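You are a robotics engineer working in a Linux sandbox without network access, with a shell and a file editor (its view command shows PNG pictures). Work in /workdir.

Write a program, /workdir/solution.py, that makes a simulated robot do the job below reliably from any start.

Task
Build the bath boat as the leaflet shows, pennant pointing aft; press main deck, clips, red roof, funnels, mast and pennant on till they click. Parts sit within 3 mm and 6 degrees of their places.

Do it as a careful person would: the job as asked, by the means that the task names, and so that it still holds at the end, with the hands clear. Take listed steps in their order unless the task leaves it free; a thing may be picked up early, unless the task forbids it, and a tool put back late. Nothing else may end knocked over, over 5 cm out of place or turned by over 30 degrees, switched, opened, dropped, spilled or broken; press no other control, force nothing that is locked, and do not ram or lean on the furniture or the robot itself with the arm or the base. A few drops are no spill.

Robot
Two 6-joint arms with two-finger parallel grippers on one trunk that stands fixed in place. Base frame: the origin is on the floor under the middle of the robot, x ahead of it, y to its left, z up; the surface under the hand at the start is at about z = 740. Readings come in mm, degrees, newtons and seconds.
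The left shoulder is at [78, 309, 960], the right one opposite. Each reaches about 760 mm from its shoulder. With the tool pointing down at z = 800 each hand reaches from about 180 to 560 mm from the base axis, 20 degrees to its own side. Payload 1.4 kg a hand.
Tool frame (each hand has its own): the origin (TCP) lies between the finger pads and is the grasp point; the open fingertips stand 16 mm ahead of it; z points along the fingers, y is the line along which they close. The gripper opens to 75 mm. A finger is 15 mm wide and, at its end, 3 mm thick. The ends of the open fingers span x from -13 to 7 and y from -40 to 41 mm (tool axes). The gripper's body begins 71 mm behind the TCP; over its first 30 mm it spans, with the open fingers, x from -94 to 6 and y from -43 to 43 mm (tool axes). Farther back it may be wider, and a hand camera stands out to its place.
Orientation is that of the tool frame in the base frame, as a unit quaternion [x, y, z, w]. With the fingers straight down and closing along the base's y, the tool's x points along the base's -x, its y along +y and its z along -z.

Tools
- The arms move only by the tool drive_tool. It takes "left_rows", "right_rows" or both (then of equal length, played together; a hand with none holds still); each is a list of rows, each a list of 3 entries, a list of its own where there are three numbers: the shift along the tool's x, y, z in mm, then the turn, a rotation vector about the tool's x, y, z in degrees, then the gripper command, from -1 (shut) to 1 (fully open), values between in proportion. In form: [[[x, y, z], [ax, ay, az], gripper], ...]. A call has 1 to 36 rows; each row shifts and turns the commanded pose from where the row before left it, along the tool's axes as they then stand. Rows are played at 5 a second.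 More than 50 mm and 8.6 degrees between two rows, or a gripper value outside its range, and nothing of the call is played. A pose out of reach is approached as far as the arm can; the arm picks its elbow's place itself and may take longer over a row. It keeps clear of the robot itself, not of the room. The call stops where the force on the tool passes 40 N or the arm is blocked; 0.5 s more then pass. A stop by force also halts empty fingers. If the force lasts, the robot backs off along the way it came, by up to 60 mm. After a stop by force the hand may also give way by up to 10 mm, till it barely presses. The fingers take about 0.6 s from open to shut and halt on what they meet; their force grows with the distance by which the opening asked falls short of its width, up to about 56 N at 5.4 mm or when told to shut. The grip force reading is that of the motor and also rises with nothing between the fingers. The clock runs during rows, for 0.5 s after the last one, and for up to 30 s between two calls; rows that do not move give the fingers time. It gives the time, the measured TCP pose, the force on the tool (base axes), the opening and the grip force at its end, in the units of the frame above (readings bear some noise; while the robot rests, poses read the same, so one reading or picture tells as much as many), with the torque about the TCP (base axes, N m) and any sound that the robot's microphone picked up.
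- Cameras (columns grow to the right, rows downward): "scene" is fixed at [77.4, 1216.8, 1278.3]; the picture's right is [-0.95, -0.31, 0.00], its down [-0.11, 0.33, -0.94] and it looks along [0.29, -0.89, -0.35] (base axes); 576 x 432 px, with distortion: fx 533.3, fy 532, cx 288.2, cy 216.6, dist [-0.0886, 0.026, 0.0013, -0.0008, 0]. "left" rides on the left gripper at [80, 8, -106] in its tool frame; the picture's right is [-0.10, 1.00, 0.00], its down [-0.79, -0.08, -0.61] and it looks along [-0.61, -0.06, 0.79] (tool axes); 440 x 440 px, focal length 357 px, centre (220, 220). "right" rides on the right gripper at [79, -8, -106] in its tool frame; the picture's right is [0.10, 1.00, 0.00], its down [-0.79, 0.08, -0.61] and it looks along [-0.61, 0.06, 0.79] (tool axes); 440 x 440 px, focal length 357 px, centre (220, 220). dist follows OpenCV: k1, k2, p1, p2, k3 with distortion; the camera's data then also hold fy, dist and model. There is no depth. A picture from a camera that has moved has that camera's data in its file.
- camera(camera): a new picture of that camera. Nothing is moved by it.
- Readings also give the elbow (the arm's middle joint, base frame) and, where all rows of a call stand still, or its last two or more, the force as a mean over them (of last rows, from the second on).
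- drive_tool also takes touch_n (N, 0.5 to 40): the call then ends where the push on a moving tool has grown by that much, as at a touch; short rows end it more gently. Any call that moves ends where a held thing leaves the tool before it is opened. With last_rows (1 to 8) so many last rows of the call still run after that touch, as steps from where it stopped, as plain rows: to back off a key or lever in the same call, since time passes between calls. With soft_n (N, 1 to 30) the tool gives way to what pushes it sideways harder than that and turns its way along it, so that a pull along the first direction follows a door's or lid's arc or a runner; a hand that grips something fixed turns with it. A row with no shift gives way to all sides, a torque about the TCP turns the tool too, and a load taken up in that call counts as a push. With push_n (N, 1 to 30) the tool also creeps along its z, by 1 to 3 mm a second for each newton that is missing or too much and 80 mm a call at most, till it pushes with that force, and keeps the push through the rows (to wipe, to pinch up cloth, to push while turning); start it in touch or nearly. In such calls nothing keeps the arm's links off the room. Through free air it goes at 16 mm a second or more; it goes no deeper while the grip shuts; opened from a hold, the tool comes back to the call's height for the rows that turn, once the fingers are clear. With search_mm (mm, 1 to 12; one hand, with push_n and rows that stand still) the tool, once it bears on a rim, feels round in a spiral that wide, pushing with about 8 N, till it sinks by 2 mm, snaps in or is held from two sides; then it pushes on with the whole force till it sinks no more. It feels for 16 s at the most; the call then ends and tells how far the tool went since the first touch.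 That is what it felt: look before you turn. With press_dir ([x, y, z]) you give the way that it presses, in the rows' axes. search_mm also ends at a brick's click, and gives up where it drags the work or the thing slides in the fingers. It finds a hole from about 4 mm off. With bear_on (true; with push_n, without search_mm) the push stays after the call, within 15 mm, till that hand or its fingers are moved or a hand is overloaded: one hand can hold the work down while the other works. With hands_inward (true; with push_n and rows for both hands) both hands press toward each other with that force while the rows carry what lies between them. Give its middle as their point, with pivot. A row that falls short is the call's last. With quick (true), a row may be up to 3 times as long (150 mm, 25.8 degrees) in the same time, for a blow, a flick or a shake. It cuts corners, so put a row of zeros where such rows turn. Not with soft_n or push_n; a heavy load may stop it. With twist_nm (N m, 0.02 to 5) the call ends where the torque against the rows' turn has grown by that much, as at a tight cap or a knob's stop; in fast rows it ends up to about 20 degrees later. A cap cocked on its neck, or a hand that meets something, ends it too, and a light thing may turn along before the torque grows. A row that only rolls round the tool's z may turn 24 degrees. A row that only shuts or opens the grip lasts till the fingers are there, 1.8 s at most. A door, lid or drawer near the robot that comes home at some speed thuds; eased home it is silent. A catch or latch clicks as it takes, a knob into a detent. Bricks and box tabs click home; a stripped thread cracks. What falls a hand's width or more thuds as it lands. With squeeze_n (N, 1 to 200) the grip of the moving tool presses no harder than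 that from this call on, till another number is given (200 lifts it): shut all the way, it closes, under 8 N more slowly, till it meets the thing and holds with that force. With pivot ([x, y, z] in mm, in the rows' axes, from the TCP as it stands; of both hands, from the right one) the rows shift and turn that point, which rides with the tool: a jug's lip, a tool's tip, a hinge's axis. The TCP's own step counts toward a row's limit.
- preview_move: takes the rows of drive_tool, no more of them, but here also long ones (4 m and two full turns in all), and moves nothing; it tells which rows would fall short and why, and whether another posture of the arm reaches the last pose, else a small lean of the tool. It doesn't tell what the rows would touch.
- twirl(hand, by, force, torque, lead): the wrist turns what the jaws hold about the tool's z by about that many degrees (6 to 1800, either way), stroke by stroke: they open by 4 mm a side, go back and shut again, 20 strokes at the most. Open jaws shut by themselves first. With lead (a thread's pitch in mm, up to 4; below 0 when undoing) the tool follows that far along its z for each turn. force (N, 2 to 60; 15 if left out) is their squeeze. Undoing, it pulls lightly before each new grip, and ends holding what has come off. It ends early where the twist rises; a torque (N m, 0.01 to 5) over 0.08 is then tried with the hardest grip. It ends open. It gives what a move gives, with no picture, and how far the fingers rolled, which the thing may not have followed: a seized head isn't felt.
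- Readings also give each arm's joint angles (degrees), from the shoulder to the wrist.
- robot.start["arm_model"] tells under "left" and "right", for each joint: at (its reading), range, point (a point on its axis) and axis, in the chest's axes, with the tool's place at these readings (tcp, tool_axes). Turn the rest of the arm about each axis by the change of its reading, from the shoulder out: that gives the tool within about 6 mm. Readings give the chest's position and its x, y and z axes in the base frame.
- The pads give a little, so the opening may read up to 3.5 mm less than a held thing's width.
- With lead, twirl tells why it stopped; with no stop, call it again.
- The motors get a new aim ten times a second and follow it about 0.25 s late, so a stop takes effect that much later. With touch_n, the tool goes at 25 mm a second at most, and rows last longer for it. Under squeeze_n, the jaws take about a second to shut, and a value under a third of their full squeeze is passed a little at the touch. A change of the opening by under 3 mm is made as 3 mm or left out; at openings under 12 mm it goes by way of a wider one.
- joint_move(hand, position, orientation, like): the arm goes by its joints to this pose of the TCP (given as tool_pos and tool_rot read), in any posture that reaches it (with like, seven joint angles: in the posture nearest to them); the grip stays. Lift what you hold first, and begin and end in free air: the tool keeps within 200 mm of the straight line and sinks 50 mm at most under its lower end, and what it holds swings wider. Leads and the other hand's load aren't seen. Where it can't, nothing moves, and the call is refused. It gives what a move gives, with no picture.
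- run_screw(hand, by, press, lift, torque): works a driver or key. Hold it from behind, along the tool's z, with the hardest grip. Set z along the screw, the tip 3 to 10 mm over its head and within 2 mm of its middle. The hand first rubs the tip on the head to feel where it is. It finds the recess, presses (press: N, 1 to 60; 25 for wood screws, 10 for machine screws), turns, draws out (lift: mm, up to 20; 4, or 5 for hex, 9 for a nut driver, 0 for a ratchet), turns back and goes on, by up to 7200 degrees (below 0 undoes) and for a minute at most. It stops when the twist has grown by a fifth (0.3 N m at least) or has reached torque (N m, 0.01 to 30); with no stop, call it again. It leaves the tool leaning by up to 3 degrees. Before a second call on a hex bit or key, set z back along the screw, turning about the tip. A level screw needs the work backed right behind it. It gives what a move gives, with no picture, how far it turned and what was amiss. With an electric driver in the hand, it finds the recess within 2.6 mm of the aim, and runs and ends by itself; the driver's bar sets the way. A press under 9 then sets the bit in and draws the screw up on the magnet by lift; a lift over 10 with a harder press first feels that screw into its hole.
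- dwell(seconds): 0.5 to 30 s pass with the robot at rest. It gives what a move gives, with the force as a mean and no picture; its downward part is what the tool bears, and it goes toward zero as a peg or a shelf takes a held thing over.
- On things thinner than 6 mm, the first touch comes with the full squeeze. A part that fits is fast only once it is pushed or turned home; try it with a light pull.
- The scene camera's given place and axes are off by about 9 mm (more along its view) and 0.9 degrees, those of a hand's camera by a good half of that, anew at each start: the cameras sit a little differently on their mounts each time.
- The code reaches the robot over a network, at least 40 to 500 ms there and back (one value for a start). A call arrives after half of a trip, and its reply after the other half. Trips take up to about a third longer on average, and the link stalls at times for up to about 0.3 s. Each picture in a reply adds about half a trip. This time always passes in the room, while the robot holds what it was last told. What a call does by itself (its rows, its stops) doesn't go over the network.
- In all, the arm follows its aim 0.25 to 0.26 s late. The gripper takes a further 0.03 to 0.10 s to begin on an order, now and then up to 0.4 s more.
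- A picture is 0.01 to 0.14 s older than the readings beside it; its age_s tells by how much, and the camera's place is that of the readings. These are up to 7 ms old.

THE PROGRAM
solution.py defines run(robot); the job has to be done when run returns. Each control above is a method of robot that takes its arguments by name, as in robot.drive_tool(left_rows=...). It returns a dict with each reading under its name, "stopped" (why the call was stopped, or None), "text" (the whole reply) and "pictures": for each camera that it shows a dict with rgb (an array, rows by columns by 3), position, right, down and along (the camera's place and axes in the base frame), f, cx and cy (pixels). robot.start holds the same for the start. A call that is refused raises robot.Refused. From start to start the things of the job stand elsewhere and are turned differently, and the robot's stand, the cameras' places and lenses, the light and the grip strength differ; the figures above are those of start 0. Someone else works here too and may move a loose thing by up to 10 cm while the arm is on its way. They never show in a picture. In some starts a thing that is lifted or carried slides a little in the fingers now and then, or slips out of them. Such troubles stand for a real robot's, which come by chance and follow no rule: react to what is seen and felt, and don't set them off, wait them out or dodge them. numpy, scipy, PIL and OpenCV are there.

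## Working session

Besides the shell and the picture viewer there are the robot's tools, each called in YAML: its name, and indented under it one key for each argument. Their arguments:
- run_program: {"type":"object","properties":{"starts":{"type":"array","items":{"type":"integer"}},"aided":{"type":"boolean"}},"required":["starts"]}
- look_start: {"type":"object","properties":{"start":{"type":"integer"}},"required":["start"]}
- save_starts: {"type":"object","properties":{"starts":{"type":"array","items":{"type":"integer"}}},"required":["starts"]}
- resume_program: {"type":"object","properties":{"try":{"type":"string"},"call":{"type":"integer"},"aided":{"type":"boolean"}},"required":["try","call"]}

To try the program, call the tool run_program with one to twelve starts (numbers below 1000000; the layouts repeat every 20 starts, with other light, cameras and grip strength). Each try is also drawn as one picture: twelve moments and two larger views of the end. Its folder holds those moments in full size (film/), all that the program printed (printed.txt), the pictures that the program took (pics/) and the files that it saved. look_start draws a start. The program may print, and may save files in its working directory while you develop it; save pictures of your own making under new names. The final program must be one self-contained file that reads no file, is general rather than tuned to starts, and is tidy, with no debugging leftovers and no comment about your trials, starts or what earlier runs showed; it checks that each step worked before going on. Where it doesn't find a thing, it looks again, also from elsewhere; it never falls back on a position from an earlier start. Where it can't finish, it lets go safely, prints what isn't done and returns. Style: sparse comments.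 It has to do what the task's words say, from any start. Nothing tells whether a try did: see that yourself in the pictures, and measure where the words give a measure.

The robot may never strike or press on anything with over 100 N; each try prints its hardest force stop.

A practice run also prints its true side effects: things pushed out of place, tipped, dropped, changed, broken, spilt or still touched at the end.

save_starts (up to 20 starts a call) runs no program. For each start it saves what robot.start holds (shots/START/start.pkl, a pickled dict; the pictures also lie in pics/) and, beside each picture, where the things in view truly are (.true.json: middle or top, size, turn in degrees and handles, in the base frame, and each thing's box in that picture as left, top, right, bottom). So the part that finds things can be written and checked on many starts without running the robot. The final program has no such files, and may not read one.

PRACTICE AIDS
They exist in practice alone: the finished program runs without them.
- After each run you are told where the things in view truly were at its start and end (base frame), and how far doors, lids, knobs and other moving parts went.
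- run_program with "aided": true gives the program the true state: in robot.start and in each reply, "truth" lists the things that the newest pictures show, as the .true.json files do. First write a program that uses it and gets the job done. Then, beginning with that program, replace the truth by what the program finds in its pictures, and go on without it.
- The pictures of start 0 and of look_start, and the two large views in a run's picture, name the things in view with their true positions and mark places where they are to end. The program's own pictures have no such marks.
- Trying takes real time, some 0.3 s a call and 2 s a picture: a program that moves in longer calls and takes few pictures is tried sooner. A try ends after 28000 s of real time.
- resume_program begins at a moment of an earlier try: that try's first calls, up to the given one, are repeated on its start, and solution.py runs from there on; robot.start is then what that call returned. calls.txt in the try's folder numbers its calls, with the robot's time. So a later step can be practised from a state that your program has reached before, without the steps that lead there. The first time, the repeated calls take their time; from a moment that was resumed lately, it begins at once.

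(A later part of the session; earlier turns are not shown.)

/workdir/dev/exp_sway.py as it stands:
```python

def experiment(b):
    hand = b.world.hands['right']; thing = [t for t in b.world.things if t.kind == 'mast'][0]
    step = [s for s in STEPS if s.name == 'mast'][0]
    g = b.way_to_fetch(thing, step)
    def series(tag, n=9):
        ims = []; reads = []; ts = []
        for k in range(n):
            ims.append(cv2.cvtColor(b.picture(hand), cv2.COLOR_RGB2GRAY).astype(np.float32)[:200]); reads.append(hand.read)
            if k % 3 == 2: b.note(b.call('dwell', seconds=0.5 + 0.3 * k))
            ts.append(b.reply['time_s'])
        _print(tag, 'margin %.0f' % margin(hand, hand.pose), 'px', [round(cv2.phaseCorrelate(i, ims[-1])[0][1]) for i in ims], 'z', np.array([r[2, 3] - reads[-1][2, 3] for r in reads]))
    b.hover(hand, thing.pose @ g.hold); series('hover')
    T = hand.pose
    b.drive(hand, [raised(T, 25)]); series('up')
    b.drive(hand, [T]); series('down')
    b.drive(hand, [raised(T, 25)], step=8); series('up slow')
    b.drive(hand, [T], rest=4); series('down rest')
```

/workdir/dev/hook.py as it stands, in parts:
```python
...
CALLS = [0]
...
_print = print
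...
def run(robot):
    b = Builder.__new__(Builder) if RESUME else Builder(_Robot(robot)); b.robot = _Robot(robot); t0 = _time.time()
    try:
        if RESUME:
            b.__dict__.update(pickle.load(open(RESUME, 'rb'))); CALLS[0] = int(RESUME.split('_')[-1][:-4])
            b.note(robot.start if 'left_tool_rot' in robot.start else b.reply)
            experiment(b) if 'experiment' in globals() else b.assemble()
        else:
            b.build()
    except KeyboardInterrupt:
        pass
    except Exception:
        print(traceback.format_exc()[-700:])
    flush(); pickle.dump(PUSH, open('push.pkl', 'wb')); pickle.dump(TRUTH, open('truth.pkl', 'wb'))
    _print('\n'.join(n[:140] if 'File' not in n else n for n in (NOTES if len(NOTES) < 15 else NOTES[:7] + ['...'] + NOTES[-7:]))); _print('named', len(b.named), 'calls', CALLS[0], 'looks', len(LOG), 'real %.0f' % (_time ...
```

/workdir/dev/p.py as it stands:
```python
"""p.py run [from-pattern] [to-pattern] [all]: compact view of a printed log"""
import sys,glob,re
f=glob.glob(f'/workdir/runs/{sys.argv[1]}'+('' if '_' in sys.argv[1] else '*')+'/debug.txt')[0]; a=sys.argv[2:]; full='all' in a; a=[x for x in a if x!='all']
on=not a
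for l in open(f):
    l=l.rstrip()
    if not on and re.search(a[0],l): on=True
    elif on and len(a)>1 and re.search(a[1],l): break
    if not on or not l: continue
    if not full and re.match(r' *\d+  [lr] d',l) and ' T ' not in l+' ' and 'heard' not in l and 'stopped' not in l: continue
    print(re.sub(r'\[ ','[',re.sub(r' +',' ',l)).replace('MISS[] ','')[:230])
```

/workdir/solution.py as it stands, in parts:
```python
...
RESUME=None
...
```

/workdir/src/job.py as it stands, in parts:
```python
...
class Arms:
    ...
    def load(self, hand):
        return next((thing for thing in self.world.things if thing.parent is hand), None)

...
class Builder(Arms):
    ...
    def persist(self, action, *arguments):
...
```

```bash
cd /workdir; export OMP_NUM_THREADS=1 OPENBLAS_NUM_THREADS=1; cat dev/mk.py; sed -n 1,54p dev/hook.py; ls runs/065_start14/ck_* | tr '\n' ' '
```

```text
"""mk.py [final] [stop=name] [resume=path] [exp=file] : builds ../solution.py"""
import sys,re
a=dict(x.split('=',1) if '=' in x else (x,1) for x in sys.argv[1:])
mods=['geo','vis','parts','kin','world','plan','job']
out=''
for m in mods:
    s=open(f'/workdir/src/{m}.py').read()
    s=re.sub(r'^from (%s) import \*\n'%'|'.join(mods),'',s,flags=re.M).strip('\n')
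    out+=s+'\n\n\n'
out=out.rstrip('\n')+'\n'
if 'final' not in a:
    out+=f"\nSTOP_AT={a.get('stop')!r}\nRESUME={a.get('resume')!r}\nSAVE_WORLD={'save' in a}\n"+open('/workdir/dev/hook.py').read()
    out+='''
import sys as _sys, types as _types
_m = _types.ModuleType('solmod'); _m.__dict__.update(globals()); _sys.modules['solmod'] = _m
for _c in [v for v in list(globals().values()) if isinstance(v, type) and v.__module__ == Builder.__module__]: _c.__module__ = 'solmod'
Frame.__reduce__ = lambda s: 'TABLE_TOP'
Thing.__getstate__ = lambda s: {k: v for k, v in s.__dict__.items() if k != 'shape'}
Thing.__setstate__ = lambda s, d: s.__dict__.update(d, shape=SHAPES[d['kind']])
'''
    if 'exp' in a: out+=open(a['exp']).read()
open('/workdir/solution.py','w').write(out)
compile(out,'solution.py','exec')

# ---- debug hooks (dev only)
import pickle, time as _time, traceback, os, sys, zlib
np.set_printoptions(precision=1, suppress=True, linewidth=200, sign=' ')
LOG = []; PUSH = []; NOTES = []
CALLS = [0]
_out = open('debug.txt', 'w')
def say(*a):
    print(*a, file=_out); _out.flush()
_print = print
def print(*a, **k):
    if 'file' in k: return _print(*a, **k)
    NOTES.append('%d %s' % (CALLS[0], ' '.join(map(str, a)))); say('!!!!!', CALLS[0], *a)
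def _rel(b, hand):
    t = b.load(hand)
    st = getattr(b, 'dbg_step', None)
    if t and st and t.kind == st[1] and st[2] in b.named:
        T = inv(b.named[st[2]].pose @ at(*st[3])) @ t.pose
        if norm(T[:3, 3]) < 60:
            return 'rel %s' % np.r_[T[:3, 3], Rotation.from_matrix(T[:3, :3]).as_euler('zyx', degrees=True)[::-1]]
    return ''
TRUTH = []
class _Robot:
    def __init__(s, r): s.r = r; s.start = r.start; s.Refused = r.Refused
    def __getattr__(s, k):
        f = getattr(s.r, k)
        def g(**kw):
            CALLS[0] += 1
            r = f(**kw)
            if r.get('truth') and k == 'camera': TRUTH.append((CALLS[0], r['truth']))
            if CALLS[0] == 3: say(list(r))
            if k == 'camera' and r.get('heard'): say(CALLS[0], 'heard at picture', r['heard'])
            if r.get('heard') and 'snap' not in r['heard']: NOTES.append('%d heard %s' % (CALLS[0], r['heard'][:60]))
            return r
        return g
_play, _look, _pic = Arms.play, Arms.look, Arms.picture
def play(self, hand, aims, grip=None, *a, **kw):
    p0 = hand.pose
    try:
        return _play(self, hand, aims, grip, *a, **kw)
    finally:
        r = self.reply; s = hand.side
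        if hand in self.aims: PUSH.append((s, self.aims[hand], hand.read, r.get(s + '_mean force', r[s + '_contact_force']), r[s + '_wrist_torque'], CALLS[0]))
        say('%4d  %s d%s e%s F%s o%.1f %s %s %s %s' % (CALLS[0], s[0], (hand.pose[:3, 3] - p0[:3, 3]), (hand.read[:3, 3] - aims[-1][:3, 3]) if aims else '', np.array(r.get(s + '_mean force', r[s + '_contact_force'])).round().astype(int), r[s + '_opening'],
          'T' if kw.get('touching') else '', _rel(self, hand), 'stopped:' + r['stopped'][:150] if r['stopped'] else '', {k: v for k, v in r.items() if not k.startswith(('left', 'right', 'chest', 'text', 'time_s', 'stopped', 'pictures', 'truth')) or 'reach' in k} or ''))
        if r['stopped']: NOTES.append('%d stop %s' % (CALLS[0], r['stopped'][:70]))
_log = open('log.pkl', 'wb')
def flush():
    if LOG and LOG[-1]: pickle.dump(LOG[-1], _log); _log.flush(); LOG[-1] = None
def picture(self, hand):
    p = _pic(self, hand); flush()
    LOG.append(dict(call=CALLS[0], side=hand.side, rgb=cv2.imencode('.png', p)[1], before=zlib.compress(pickle.dumps(self.world), 1)))
    return p
def look(self, hand, suspects=()):
runs/065_start14/ck_103.pkl runs/065_start14/ck_106.pkl runs/065_start14/ck_130.pkl runs/065_start14/ck_159.pkl runs/065_start14/ck_178.pkl runs/065_start14/ck_193.pkl runs/065_start14/ck_195.pkl runs/065_start14/ck_206.pkl runs/065_start14/ck_208.pkl runs/065_start14/ck_218.pkl runs/065_start14/ck_220.pkl runs/065_start14/ck_230.pkl runs/065_start14/ck_232.pkl runs/065_start14/ck_242.pkl runs/065_start14/ck_244.pkl runs/065_start14/ck_256.pkl runs/065_start14/ck_258.pkl runs/065_start14/ck_268.pkl runs/065_start14/ck_270.pkl runs/065_start14/ck_280.pkl runs/065_start14/ck_283.pkl runs/065_start14/ck_34.pkl runs/065_start14/ck_396.pkl runs/065_start14/ck_467.pkl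 runs/065_start14/ck_470.pkl runs/065_start14/ck_472.pkl runs/065_start14/ck_474.pkl runs/065_start14/ck_476.pkl runs/065_start14/ck_479.pkl runs/065_start14/ck_503.pkl runs/065_start14/ck_517.pkl runs/065_start14/ck_555.pkl runs/065_start14/ck_584.pkl runs/065_start14/ck_597.pkl runs/065_start14/ck_664.pkl runs/065_start14/ck_694.pkl runs/065_start14/ck_725.pkl runs/065_start14/ck_75.pkl runs/065_start14/ck_753.pkl runs/065_start14/ck_778.pkl runs/065_start14/ck_790.pkl runs/065_start14/ck_827.pkl runs/065_start14/ck_860.pkl runs/065_start14/ck_891.pkl runs/065_start14/ck_934.pkl runs/065_start14/ck_946.pkl runs/065_start14/ck_983.pkl 
```

```bash
cd /workdir; export OMP_NUM_THREADS=1 OPENBLAS_NUM_THREADS=1; python3 - <<'E'
s=open('/workdir/dev/hook.py').read()
s=s.replace("""            b.__dict__.update(pickle.load(open(RESUME, 'rb'))); CALLS[0] = int(RESUME.split('_')[-1][:-4])
""","""            cks = [(p, pickle.load(open(p, 'rb'))) for p in RESUME.split(',')]
            p, ck = min(cks, key=lambda c: abs(c[1]['reply']['time_s'] - robot.start.get('time_s', 0)))
            _print('resumed', p[-25:], ck['reply']['time_s'], robot.start.get('time_s'))
            b.__dict__.update(ck); CALLS[0] = int(p.split('_')[-1][:-4])
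""")
open('/workdir/dev/hook.py','w').write(s)
open('/workdir/dev/exp_one.py','w').write('''
def experiment(b):
    _print(b.dbg_step[0], 'ok' if b.persist(b.fit_part, b.dbg_step) else 'FAIL')
''')
E
R=/workdir/runs; python3 dev/mk.py exp=dev/exp_one.py resume=$R/065_start18/ck_667.pkl,$R/065_start14/ck_178.pkl,$R/065_start13/ck_473.pkl,$R/065_start19/ck_679.pkl; sed -n 176,181p runs/065_start14/calls.txt | cut -c1-100
```

```text
176 240.9 s drive_tool
177 242.3 s drive_tool
178 243.9 s drive_tool
179 245.0 s drive_tool
180 248.4 s drive_tool
181 249.8 s drive_tool
```

resume_program:
  try: "065_start14"
  call: 178

```text
start 14: the program ran to its end; ended at 1085 s after 426 calls; force stops 0; side effects: none; picture: runs/066_start14/film.png
truly, at the start (base frame, mm): boat hull middle [517.0, 65.0, 762.0], turned -89.0 degrees; ballast weight middle [423.0, 450.0, 755.0], turned -90.0 degrees; clockwork motor middle [423.0, 365.0, 757.0], turned -90.0 degrees; paddle wheel middle [450.0, 272.0, 775.0], turned -90.0 degrees; saloon cabin middle [500.0, 450.0, 760.0], turned -90.0 degrees; sun deck middle [645.0, -170.0, 757.0], turned -90.0 degrees; wheelhouse middle [645.0, -265.0, 758.0], turned -90.0 degrees; life ring middle [570.0, -340.0, 749.0], turned -90.0 degrees; funnel crown middle [495.0, -150.0, 752.0], turned -90.0 degrees; funnel crown middle [495.0, -210.0, 752.0], turned -90.0 degrees; blue sailor middle [423.0, -330.0, 767.0], turned -90.0 degrees; green sailor middle [423.0, -160.0, 767.0], turned -90.0 degrees; orange sailor middle [423.0, -245.0, 767.0], turned -90.0 degrees; boat deck middle [627.0, 363.0, 755.0], turned -90.0 degrees; axle clip middle [530.0, 385.0, 756.0], turned -90.0 degrees; axle clip middle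 [530.0, 325.0, 756.0], turned -90.0 degrees
truly, at the end (base frame, mm): boat hull middle [363.0, 49.0, 762.0], turned -91.0 degrees; paddle wheel middle [362.0, 176.0, 770.0], turned -91.0 degrees; saloon cabin middle [500.0, 450.0, 760.0], turned -90.0 degrees; sun deck middle [645.0, -170.0, 757.0], turned -90.0 degrees; wheelhouse middle [645.0, -265.0, 758.0], turned -90.0 degrees; life ring middle [570.0, -340.0, 749.0], turned -90.0 degrees; funnel crown middle [495.0, -150.0, 752.0], turned -90.0 degrees; funnel crown middle [495.0, -210.0, 752.0], turned -90.0 degrees; blue sailor middle [423.0, -330.0, 767.0], turned -90.0 degrees; green sailor middle [423.0, -160.0, 767.0], turned -90.0 degrees; orange sailor middle [423.0, -245.0, 767.0], turned -90.0 degrees; boat deck middle [362.0, 28.0, 785.0], turned -91.0 degrees; axle clip middle [487.0, 198.0, 746.0], turned 108.0 degrees; wheelhouse roof middle [645.0, -340.0, 751.0], turned -90.0 degrees; funnel middle [570.0, -150.0, 778.0], turned -90.0 degrees; funnel middle [570.0, -210.0, 778.0], turned -90.0 degrees
resumed ns/065_start14/ck_178.pkl 243.9 243.9
port clip FAIL
182 moved ['clip 5[ 7.7 31.9 -0. ]']
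185 moved ['clip 5[ 9.8 -7.7 -3.7]']
249 Trouble: the port clip is not home
260 slip clip [-1.2 -0.1  0.6 -0.3  5.9 -0.2]
322 Trouble: the port clip is not home
325 Trouble: there is no way to grip the clip
327 Trouble: there is no way to grip the clip
...
462 Trouble: the port clip is not home
534 Trouble: the port clip is not home
596 Trouble: the port clip is not home
598 Trouble: there is no way to grip the clip
600 Trouble: there is no way to grip the clip
602 Trouble: there is no way to grip the clip
604 Trouble: there is no way to grip the clip
named 5 calls 604 looks 93 real 1177 cpu 336
```

resume_program:
  try: "065_start18"
  call: 667

```text
start 18: the program ran to its end; ended at 1634 s after 178 calls; force stops 0; side effects: none; picture: runs/067_start18/film.png
truly, at the start (base frame, mm): boat hull middle [514.0, 57.0, 762.0], turned -86.0 degrees; ballast weight middle [438.0, 450.0, 755.0], turned -91.0 degrees; clockwork motor middle [437.0, 365.0, 757.0], turned -91.0 degrees; paddle wheel middle [463.0, 272.0, 775.0], turned -91.0 degrees; saloon cabin middle [515.0, 449.0, 760.0], turned -91.0 degrees; sun deck middle [653.0, -173.0, 757.0], turned -91.0 degrees; wheelhouse middle [652.0, -268.0, 758.0], turned -91.0 degrees; life ring middle [577.0, -342.0, 749.0], turned -91.0 degrees; funnel crown middle [504.0, -151.0, 752.0], turned -91.0 degrees; funnel crown middle [503.0, -211.0, 752.0], turned -91.0 degrees; blue sailor middle [429.0, -331.0, 767.0], turned -91.0 degrees; orange sailor middle [430.0, -246.0, 767.0], turned -91.0 degrees; boat deck middle [641.0, 361.0, 755.0], turned -91.0 degrees; axle clip middle [544.0, 383.0, 756.0], turned -91.0 degrees; axle clip middle [544.0, 323.0, 756.0], turned -91.0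 degrees; wheelhouse roof middle [652.0, -343.0, 751.0], turned -91.0 degrees
truly, at the end (base frame, mm): boat hull middle [360.0, 49.0, 762.0], turned -89.0 degrees; paddle wheel middle [357.0, 177.0, 770.0], turned -88.0 degrees; saloon cabin middle [361.0, 60.0, 794.0], turned -89.0 degrees; sun deck middle [361.0, 61.0, 816.0], turned -89.0 degrees; wheelhouse middle [361.0, 42.0, 829.0], turned -89.0 degrees; life ring middle [361.0, 84.0, 820.0], turned -87.0 degrees; funnel crown middle [504.0, -151.0, 752.0], turned -91.0 degrees; blue sailor middle [332.0, 125.0, 801.0], turned -90.0 degrees; green sailor middle [388.0, 126.0, 801.0], turned -89.0 degrees; orange sailor middle [362.0, -37.0, 801.0], turned -89.0 degrees; boat deck middle [361.0, 28.0, 785.0], turned -89.0 degrees; axle clip middle [318.0, 176.0, 784.0], turned -89.0 degrees; axle clip middle [398.0, 177.0, 784.0], turned -88.0 degrees; wheelhouse roof middle [361.0, 42.0, 843.0], turned -90.0 degrees; funnel middle [389.0, -5.0, 812.0], turned -89.0 degrees; funnel middle [333.0, -6.0, 812.0], turned -90.0 degrees
resumed ns/065_start18/ck_667.pkl 1101.1 1101.1
pennant FAIL
669 moved ['pennant 18[ -2.8 -58.5   6.6]']
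685 Trouble: the right hand is held up
702 Trouble: the right hand is held up
713 slip pennant [ 0.2  0.3 -1.2  0.3 -4.   0.5]
763 moved ['pennant 18[ 5.9  4.5 -3.2]']
770 Trouble: there is no way to grip the pennant
787 Trouble: the fingers missed the pennant
...
809 Trouble: there is no way to grip the pennant
811 Trouble: there is no way to grip the pennant
821 Trouble: there is no way to grip the pennant
823 Trouble: there is no way to grip the pennant
833 Trouble: there is no way to grip the pennant
835 Trouble: there is no way to grip the pennant
845 Trouble: there is no way to grip the pennant
named 18 calls 845 looks 58 real 601 cpu 198
```

```bash
cd /workdir; python3 dev/p.py 066_start14 "===== port clip" zzz 2>/dev/null | grep -E "grasp|VERDICT|Trouble|snap|stop" | cut -c1-210 | uniq | head -40; echo; python3 dev/p.py 067_start18 "===== pennant" zzz 2>/dev/null | grep -E "grasp|VERDICT|Trouble|snap|stop" | cut -c1-210 | uniq | head -30
```

```text
 VERDICT clip 5 3 views 0.40 [450.3 239.4 752.5] down [-0.2 0. -1. ] z [0.1 0.2 1. ] 56s
 grasp clip 5 left yaw -1 pitch 17 -> 20 spin 0 at [0. 5. 12.5] cost 9.3 thing [449.8 237.3 744.3] -93.3 down [-0.2 0. -1. ] 1.1s
 grasp clip 5 left yaw -89 pitch 10 -> 10 spin 0 at [2.7 0. 17.5] cost 8.1 thing [398.4 174.8 776.1] -89.0 down [0. 0. -1.] 0.5s
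!!!!! 249 Trouble: the port clip is not home
 grasp clip 5 left yaw 1 pitch 4 -> 5 spin 0 at [0. 3.5 10. ] cost 5.9 thing [399.1 174.6 776.2] -89.5 down [-0. 0. -1.] 0.6s
 grasp clip 5 left yaw -90 pitch 11 -> 11 spin 0 at [2.7 0. 17.5] cost 8.8 thing [397.5 176. 775.4] -90.0 down [-0. 0.1 -1. ] 0.6s
!!!!! 322 Trouble: the port clip is not home
 grasp NONE clip 5 [395.5 176.7 776.6] [0. 0.1 -1. ]
!!!!! 325 Trouble: there is no way to grip the clip
 grasp NONE clip 5 [395.3 176.9 776.6] [0. 0.1 -1. ]
!!!!! 327 Trouble: there is no way to grip the clip
 grasp clip 5 left yaw -6 pitch -13 -> -5 spin 0 at [0. 5. 12.5] cost 14.9 thing [395.5 176.9 776.6] -95.7 down [0. 0.1 -1. ] 1.2s
 grasp clip 5 left yaw -89 pitch 10 -> 10 spin 0 at [2.7 0. 17.5] cost 8.2 thing [397.6 175.2 775.4] -88.8 down [-0. 0. -1.] 0.5s
!!!!! 396 Trouble: the port clip is not home
 grasp clip 5 left yaw 1 pitch 9 -> 10 spin 0 at [0. 3.5 10. ] cost 9.4 thing [399.1 175.2 775.6] -88.7 down [-0. 0. -1.] 1.1s
 grasp clip 5 left yaw -88 pitch 11 -> 11 spin 0 at [2.7 0. 17.5] cost 9.1 thing [396.1 175.8 775.2] -88.9 down [-0. 0.1 -1. ] 0.9s
!!!!! 462 Trouble: the port clip is not home
 grasp clip 5 left yaw 1 pitch 3 -> 10 spin 0 at [0. 3.5 10. ] cost 11.8 thing [396.3 176.4 776.6] -88.8 down [-0. 0.1 -1. ] 1.1s
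 grasp clip 5 left yaw -89 pitch 11 -> 11 spin 0 at [2.7 0. 17.5] cost 8.9 thing [397.2 176.4 775.2] -89.8 down [-0. 0.1 -1. ] 0.6s
!!!!! 534 Trouble: the port clip is not home
 grasp clip 5 left yaw 0 pitch 17 -> 32 spin 0 at [0. 5. 12.5] cost 11.9 thing [395.8 176.9 776.9] -89.9 down [-0. 0.3 -1. ] 1.0s
!!!!! 596 Trouble: the port clip is not home
 grasp NONE clip 5 [390.8 161.4 768.2] [0. -0. -1.]
!!!!! 598 Trouble: there is no way to grip the clip
 grasp NONE clip 5 [390.9 161.2 768.2] [0. -0. -1.]
!!!!! 600 Trouble: there is no way to grip the clip
 grasp NONE clip 5 [390.9 161.3 768.3] [0. -0. -1.]
!!!!! 602 Trouble: there is no way to grip the clip
 grasp NONE clip 5 [391. 161.1 768.2] [0. -0. -1.]
!!!!! 604 Trouble: there is no way to grip the clip

 VERDICT pennant 18 3 views 0.57 [466.8 -324. 747.6] down [-0.2 -1. 0. ] z [-0.5 -0.9 -0. ] 14s
 grasp pennant 18 right yaw -124 pitch -26 -> 35 spin 0 at [-0.4 -0.8 9.6] cost 16.7 thing [482.9 -321.9 750.1] -21.2 down [-0.2 -1. 0. ] goal [485.5 -34.7 743.5] [-0.2 -0.5 -0.9] 1.0s
!!!!! 685 Trouble: the right hand is held up
 VERDICT pennant 18 3 views 0.56 [467.3 -323.5 747.2] down [-0.2 -1. 0. ] z [-0.5 -0.9 -0. ] 14s
 grasp pennant 18 right yaw -123 pitch -27 -> 35 spin 0 at [-0.4 -0.8 9.6] cost 18.7 thing [483.4 -321.3 749.9] -20.3 down [-0.2 -1. 0. ] goal [485.5 -34.7 743.5] [-0.2 -0.5 -0.9] 1.0s
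!!!!! 702 Trouble: the right hand is held up
 grasp NONE pennant 18 [481.6 -321.5 751. ] [-0.1 -1. 0. ]
 grasp pennant 18 right yaw -33 pitch 0 -> 0 spin 0 at [-13.1 -1.5 9.5] cost 13.4 thing [481.6 -321.5 751. ] -23.7 down [-0.1 -1. 0. ] goal [316.1 -296.9 747.2] [-0.1 -1. 0. ] 1.8s
 VERDICT pennant 18 3 views 0.65 [301.8 -298.9 747.3] down [-0.1 -1. 0. ] z [-0.5 -0.9 -0. ] 14s
 grasp pennant 18 right yaw -119 pitch -10 -> 50 spin 0 at [-0.4 -0.9 9.8] cost 18.3 thing [318. -295.9 749.2] -20.0 down [-0.1 -1. 0. ] goal [482.1 36.9 743.5] [-0.2 -0.5 -0.9] 0.2s
 VERDICT pennant 18 3 views 0.45 [493.5 52.4 747.1] down [-0. 0. -1.] z [0. -0. 1.] 13s
 grasp NONE pennant 18 [483.9 43.6 737. ] [-0. 0. -1.]
!!!!! 770 Trouble: there is no way to grip the pennant
 VERDICT pennant 18 3 views 0.45 [493.3 52.6 747.4] down [0. 0. -1.] z [-0. -0. 1.] 13s
 grasp NONE pennant 18 [484. 43.7 737.1] [0. 0. -1.]
 grasp pennant 18 left yaw 59 pitch 6 -> 5 spin -60 at [0. 0. 4.] cost 11.6 thing [484. 43.7 737.1] -135.9 down [0. 0. -1.] 4.2s
!!!!! 787 Trouble: the fingers missed the pennant
 grasp NONE pennant 18 [483.3 43.4 737.4] [-0. -0. -1.]
 grasp pennant 18 left yaw 30 pitch -5 -> -5 spin 0 at [0. 0. 4.] cost 10.7 thing [483.3 43.4 737.4] -134.5 down [-0. -0. -1.] 3.8s
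!!!!! 796 Trouble: the pennant is not where it was
 VERDICT pennant 18 3 views 0.48 [494.3 52.1 744.8] down [-0.1 -1. 0. ] z [-0.5 0.9 -0. ] 12s
 grasp NONE pennant 18 [488.5 36.8 746.9] [-0.1 -1. 0. ]
!!!!! 809 Trouble: there is no way to grip the pennant
 grasp NONE pennant 18 [488.2 37.2 746.6] [-0.1 -1. 0. ]
!!!!! 811 Trouble: there is no way to grip the pennant
 VERDICT pennant 18 3 views 0.49 [493.9 52.4 744.9] down [-0.2 -1. 0. ] z [-0.5 0.8 -0. ] 12s
 grasp NONE pennant 18 [488.5 37. 747. ] [-0.2 -1. 0. ]
!!!!! 821 Trouble: there is no way to grip the pennant
 grasp NONE pennant 18 [488.3 37.1 747. ] [-0.2 -1. 0. ]
!!!!! 823 Trouble: there is no way to grip the pennant
```

```bash
cd /workdir; python3 dev/p.py 066_start14 "===== port clip" zzz 2>/dev/null | sed -n 1,62p | cut -c1-190
```

```text
===== port clip call 178 t 243.9
 182 LOOK#0 l hull:82 deck:68 wheel:89 clip:45 FOUND['clip 5'] MOVED['clip 5[7.7 31.9 -0. ]'] 10.1s
 185 LOOK#1 r hull:70 wheel:80 cabin:92 clip:49 clip:75 MOVED['clip 5[9.8 -7.7 -3.7]'] 0.5s
 188 LOOK#2 l clip:47 clip:77 0.3s
 190 LOOK#3 l hull:72 deck:73 wheel:76 clip:69 0.4s
 VERDICT clip 5 3 views 0.40 [450.3 239.4 752.5] down [-0.2 0. -1. ] z [0.1 0.2 1. ] 56s
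 grasp clip 5 left yaw -1 pitch 17 -> 20 spin 0 at [0. 5. 12.5] cost 9.3 thing [449.8 237.3 744.3] -93.3 down [-0.2 0. -1. ] 1.1s
 192 LOOK#4 l hull:67 clip:75 0.4s
 194 LOOK#5 l clip:72 0.2s
 197 LOOK#6 l hull:90 clip:62 0.3s
 200 LOOK#7 l clip:72 hull:77 slip[0. 0. 0. 0.8 0. -1.2] 0.3s
 202 LOOK#8 r hull:71 deck:74 sun:76 green:89 0.6s
 204 LOOK#9 r hull:62 deck:75 funne:90 sun:88 crown:92 0.7s
 206 r d[-0.3 -0.1 -6.2] e[-0.2 -0.6 7.1] F[0 -1 14] o0.0 T
 208 LOOK#10 l clip:73 hull:82 deck:76 wheel:87 rel [1.2 0.7 43.8 -0.5 -0.8 -0. ] 0.4s
 210 LOOK#11 l clip:76 hull:65 deck:78 wheel:83 rel [-1. 1.7 14.4 -0.2 0.2 0.5] 0.5s
 213 l d[-0. -0.1 -8.6] e[0.1 0.1 0.3] F[-1 0 3] o25.0 T rel [0.2 2.6 2.8 -0.1 0.2 0.3]
 219 l d[-0.7 -0.2 -2.5] e[-0.7 -0.2 3.4] F[-2 0 14] o25.0 T rel [-0.4 -0.5 0.4 0.3 -0. 0.2]
 220 LOOK#12 l clip:85 hull:62 wheel:80 deck:75 rel [0.7 0.6 2. 0.5 -0.1 0.1] 0.8s
 221 l d[-0.8 -0.3 -0.8] e[9. -4.8 6.4] F[0 0 17] o25.0 T rel [0.8 -0.3 1.2 0.4 0.1 0.1]
 222 l d[-0.1 1.1 -0.3] e[11.9 -5.2 8.1] F[1 0 19] o25.0 T rel [-0.2 -0.4 0.9 0.4 0. 0.2]
 223 l d[-1.4 0.1 -1.1] e[13.3 -5.9 8.9] F[-1 0 23] o25.0 T rel [-0.5 -1.8 -0.2 0.2 0.3 0.2]
 224 l d[-0.8 0.9 -1.2] e[13.5 -5.3 9.2] F[-1 0 23] o25.0 T rel [-1.4 -2.7 -1.4 -0.1 0.3 0.3]
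 225 l d[-0.3 -0.5 -0.4] e[13. -5.2 10.1] F[-1 1 25] o25.0 T rel [-1. -3.1 -1.9 -0.1 0.3 0.2]
 226 l d[-0.3 0.2 -1.4] e[13.2 -5. 10.2] F[-1 1 25] o25.0 T rel [-1.1 -3.3 -3.3 -0.1 0.2 0.1]
 227 l d[4.2 -1.5 3.8] e[4.4 -1.6 2. ] F[-2 0 6] o25.0 T rel [0.6 1.2 0.6 0.5 0. 0. ]
 228 l d[-7. 2.2 -3.2] e F[0 0 2] o39.8 T
 231 LOOK#13 l hull:79 deck:79 wheel:60 clip:84 own[0.6 0.8 1.4 -0.4 0.2 -0.2] 0.4s
 grasp clip 5 left yaw -89 pitch 10 -> 10 spin 0 at [2.7 0. 17.5] cost 8.1 thing [398.4 174.8 776.1] -89.0 down [0. 0. -1.] 0.5s
 233 LOOK#14 l hull:81 deck:66 wheel:68 clip:64 green:97 crown:92 0.6s
 235 LOOK#15 l hull:78 deck:69 wheel:62 clip:61 0.5s
 238 l d[-0.2 -0.3 -5.4] e[0. -0.3 3.3] F[1 -1 12] o0.0 T
 239 l d[-0.4 -0.1 -0.3] e[3.3 -1.3 4.3] F[1 -1 14] o0.0 T
 240 l d[-0. 0.8 -0.4] e[4.3 -0.9 5.6] F[-1 0 17] o0.0 T
 241 l d[-0.1 0.2 -0.5] e[5. -0.4 6.8] F[-1 0 22] o0.0 T
 242 l d[-0.8 -0.6 -0.4] e[4.9 -0.6 8. ] F[0 0 25] o0.0 T
 243 l d[0.1 0.1 -0.3] e[4.7 -0.3 9.3] F[-2 0 26] o0.0 T
 244 l d[-1.2 0.1 -1.7] e[3.3 0.1 9.2] F[-2 0 27] o0.0 T
 245 l d[-0. 1. -1.] e[1.5 1.7 9.8] F[-2 0 27] o0.0 T
 246 l d[-0.7 0.1 -1.6] e[-1.4 3.3 9.6] F[-2 -1 29] o0.0 T
 249 LOOK#16 l hull:80 deck:66 wheel:67 clip:70 green:96 crown:92 own[0.5 0.6 1.5 -0.9 -0.4 -0.6] 0.6s
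!!!!! 249 Trouble: the port clip is not home
===== port clip call 250 t 385.6
 grasp clip 5 left yaw 1 pitch 4 -> 5 spin 0 at [0. 3.5 10. ] cost 5.9 thing [399.1 174.6 776.2] -89.5 down [-0. 0. -1.] 0.6s
 253 LOOK#17 l hull:76 deck:70 wheel:73 clip:90 own[0.9 -0.3 0.6 -6.5 -0.6 -1.2] 0.4s
 256 LOOK#18 l hull:59 deck:67 wheel:69 clip:83 own[0.9 -0.5 0.8 -6.8 -0.9 -1.4] 0.9s
 260 LOOK#19 l clip:70 hull:75 deck:60 wheel:70 slip[-1.2 -0.1 0.6 -0.3 5.9 -0.2] rel [0.9 -1.6 29.4 -13. -0.1 -1. ] 0.6s
 263 LOOK#20 r hull:71 deck:75 sun:74 green:90 0.5s
 265 LOOK#21 r hull:63 deck:75 funne:89 sun:90 crown:93 0.6s
 267 r d[-0.6 -0. -7.3] e[-0.7 -0.2 6.5] F[-1 -2 16] o0.0 T
 269 LOOK#22 l clip:67 hull:79 deck:71 wheel:66 slip[-0. 0. 0.2 -0.2 0.9 -0. ] rel [2.4 -1.3 44.5 -1.2 -0.1 -0.5] 0.5s
 271 LOOK#23 l clip:69 hull:66 deck:73 wheel:67 rel [0.8 2.2 12.6 -0.4 -0.1 0.1] 0.6s
 278 l d[-0.5 0.6 -6.1] e[-0.6 0.4 1.4] F[0 0 1] o24.6 T rel [-0.8 1.9 3.9 -0.3 -0.2 0.3]
 281 l d[0.6 -0.2 -2.6] e[0.6 -0.2 3.3] F[1 0 9] o24.6 T rel [-0.2 0.5 0.3 -0.4 -0. 0.2]
 282 LOOK#24 l clip:87 hull:63 wheel:66 deck:75 rel [-1. 1. 0.8 -0.6 -0.1 0.5] 0.6s
 283 l d[-0.5 0.3 -0.8] e[5.6 -2.3 4.5] F[1 0 10] o24.6 T rel [-1.3 0.4 -0. -0.8 0.1 0.5]
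 284 l d[-0.1 -0.3 -0.3] e[6.7 -3.5 5.9] F[3 0 15] o24.6 T rel [-1.1 0.4 -0.3 -0.7 0.3 0.4]
 285 l d[0.2 1.1 -0.2] e[8.1 -3.4 7.3] F[-1 0 16] o24.6 T rel [-2.2 0.5 -0.6 -0.8 0.3 0.5]
 286 l d[-0.4 -0. -0.5] e[8.9 -3.6 8.4] F[1 -1 22] o24.6 T rel [-2.2 0.2 -1.1 -0.6 0.3 0.5]
 287 l d[-0.6 0.2 -0.5] e[9. -3.6 9.5] F[1 -1 23] o24.6 T rel [-2.4 -0.4 -1.6 -0.6 0.3 0.5]
 288 l d[-0.5 0.2 -0.5] e[8.5 -3.2 10.5] F[-1 0 25] o24.6 T rel [-2.6 -1. -2.1 -0.7 0.3 0.5]
 289 l d[-0.6 -0.3 -1.1] e[7. -3.1 10.8] F[-2 1 27] o24.6 T rel [-2.3 -1.6 -3.2 -0.8 0.4 0.3]
```

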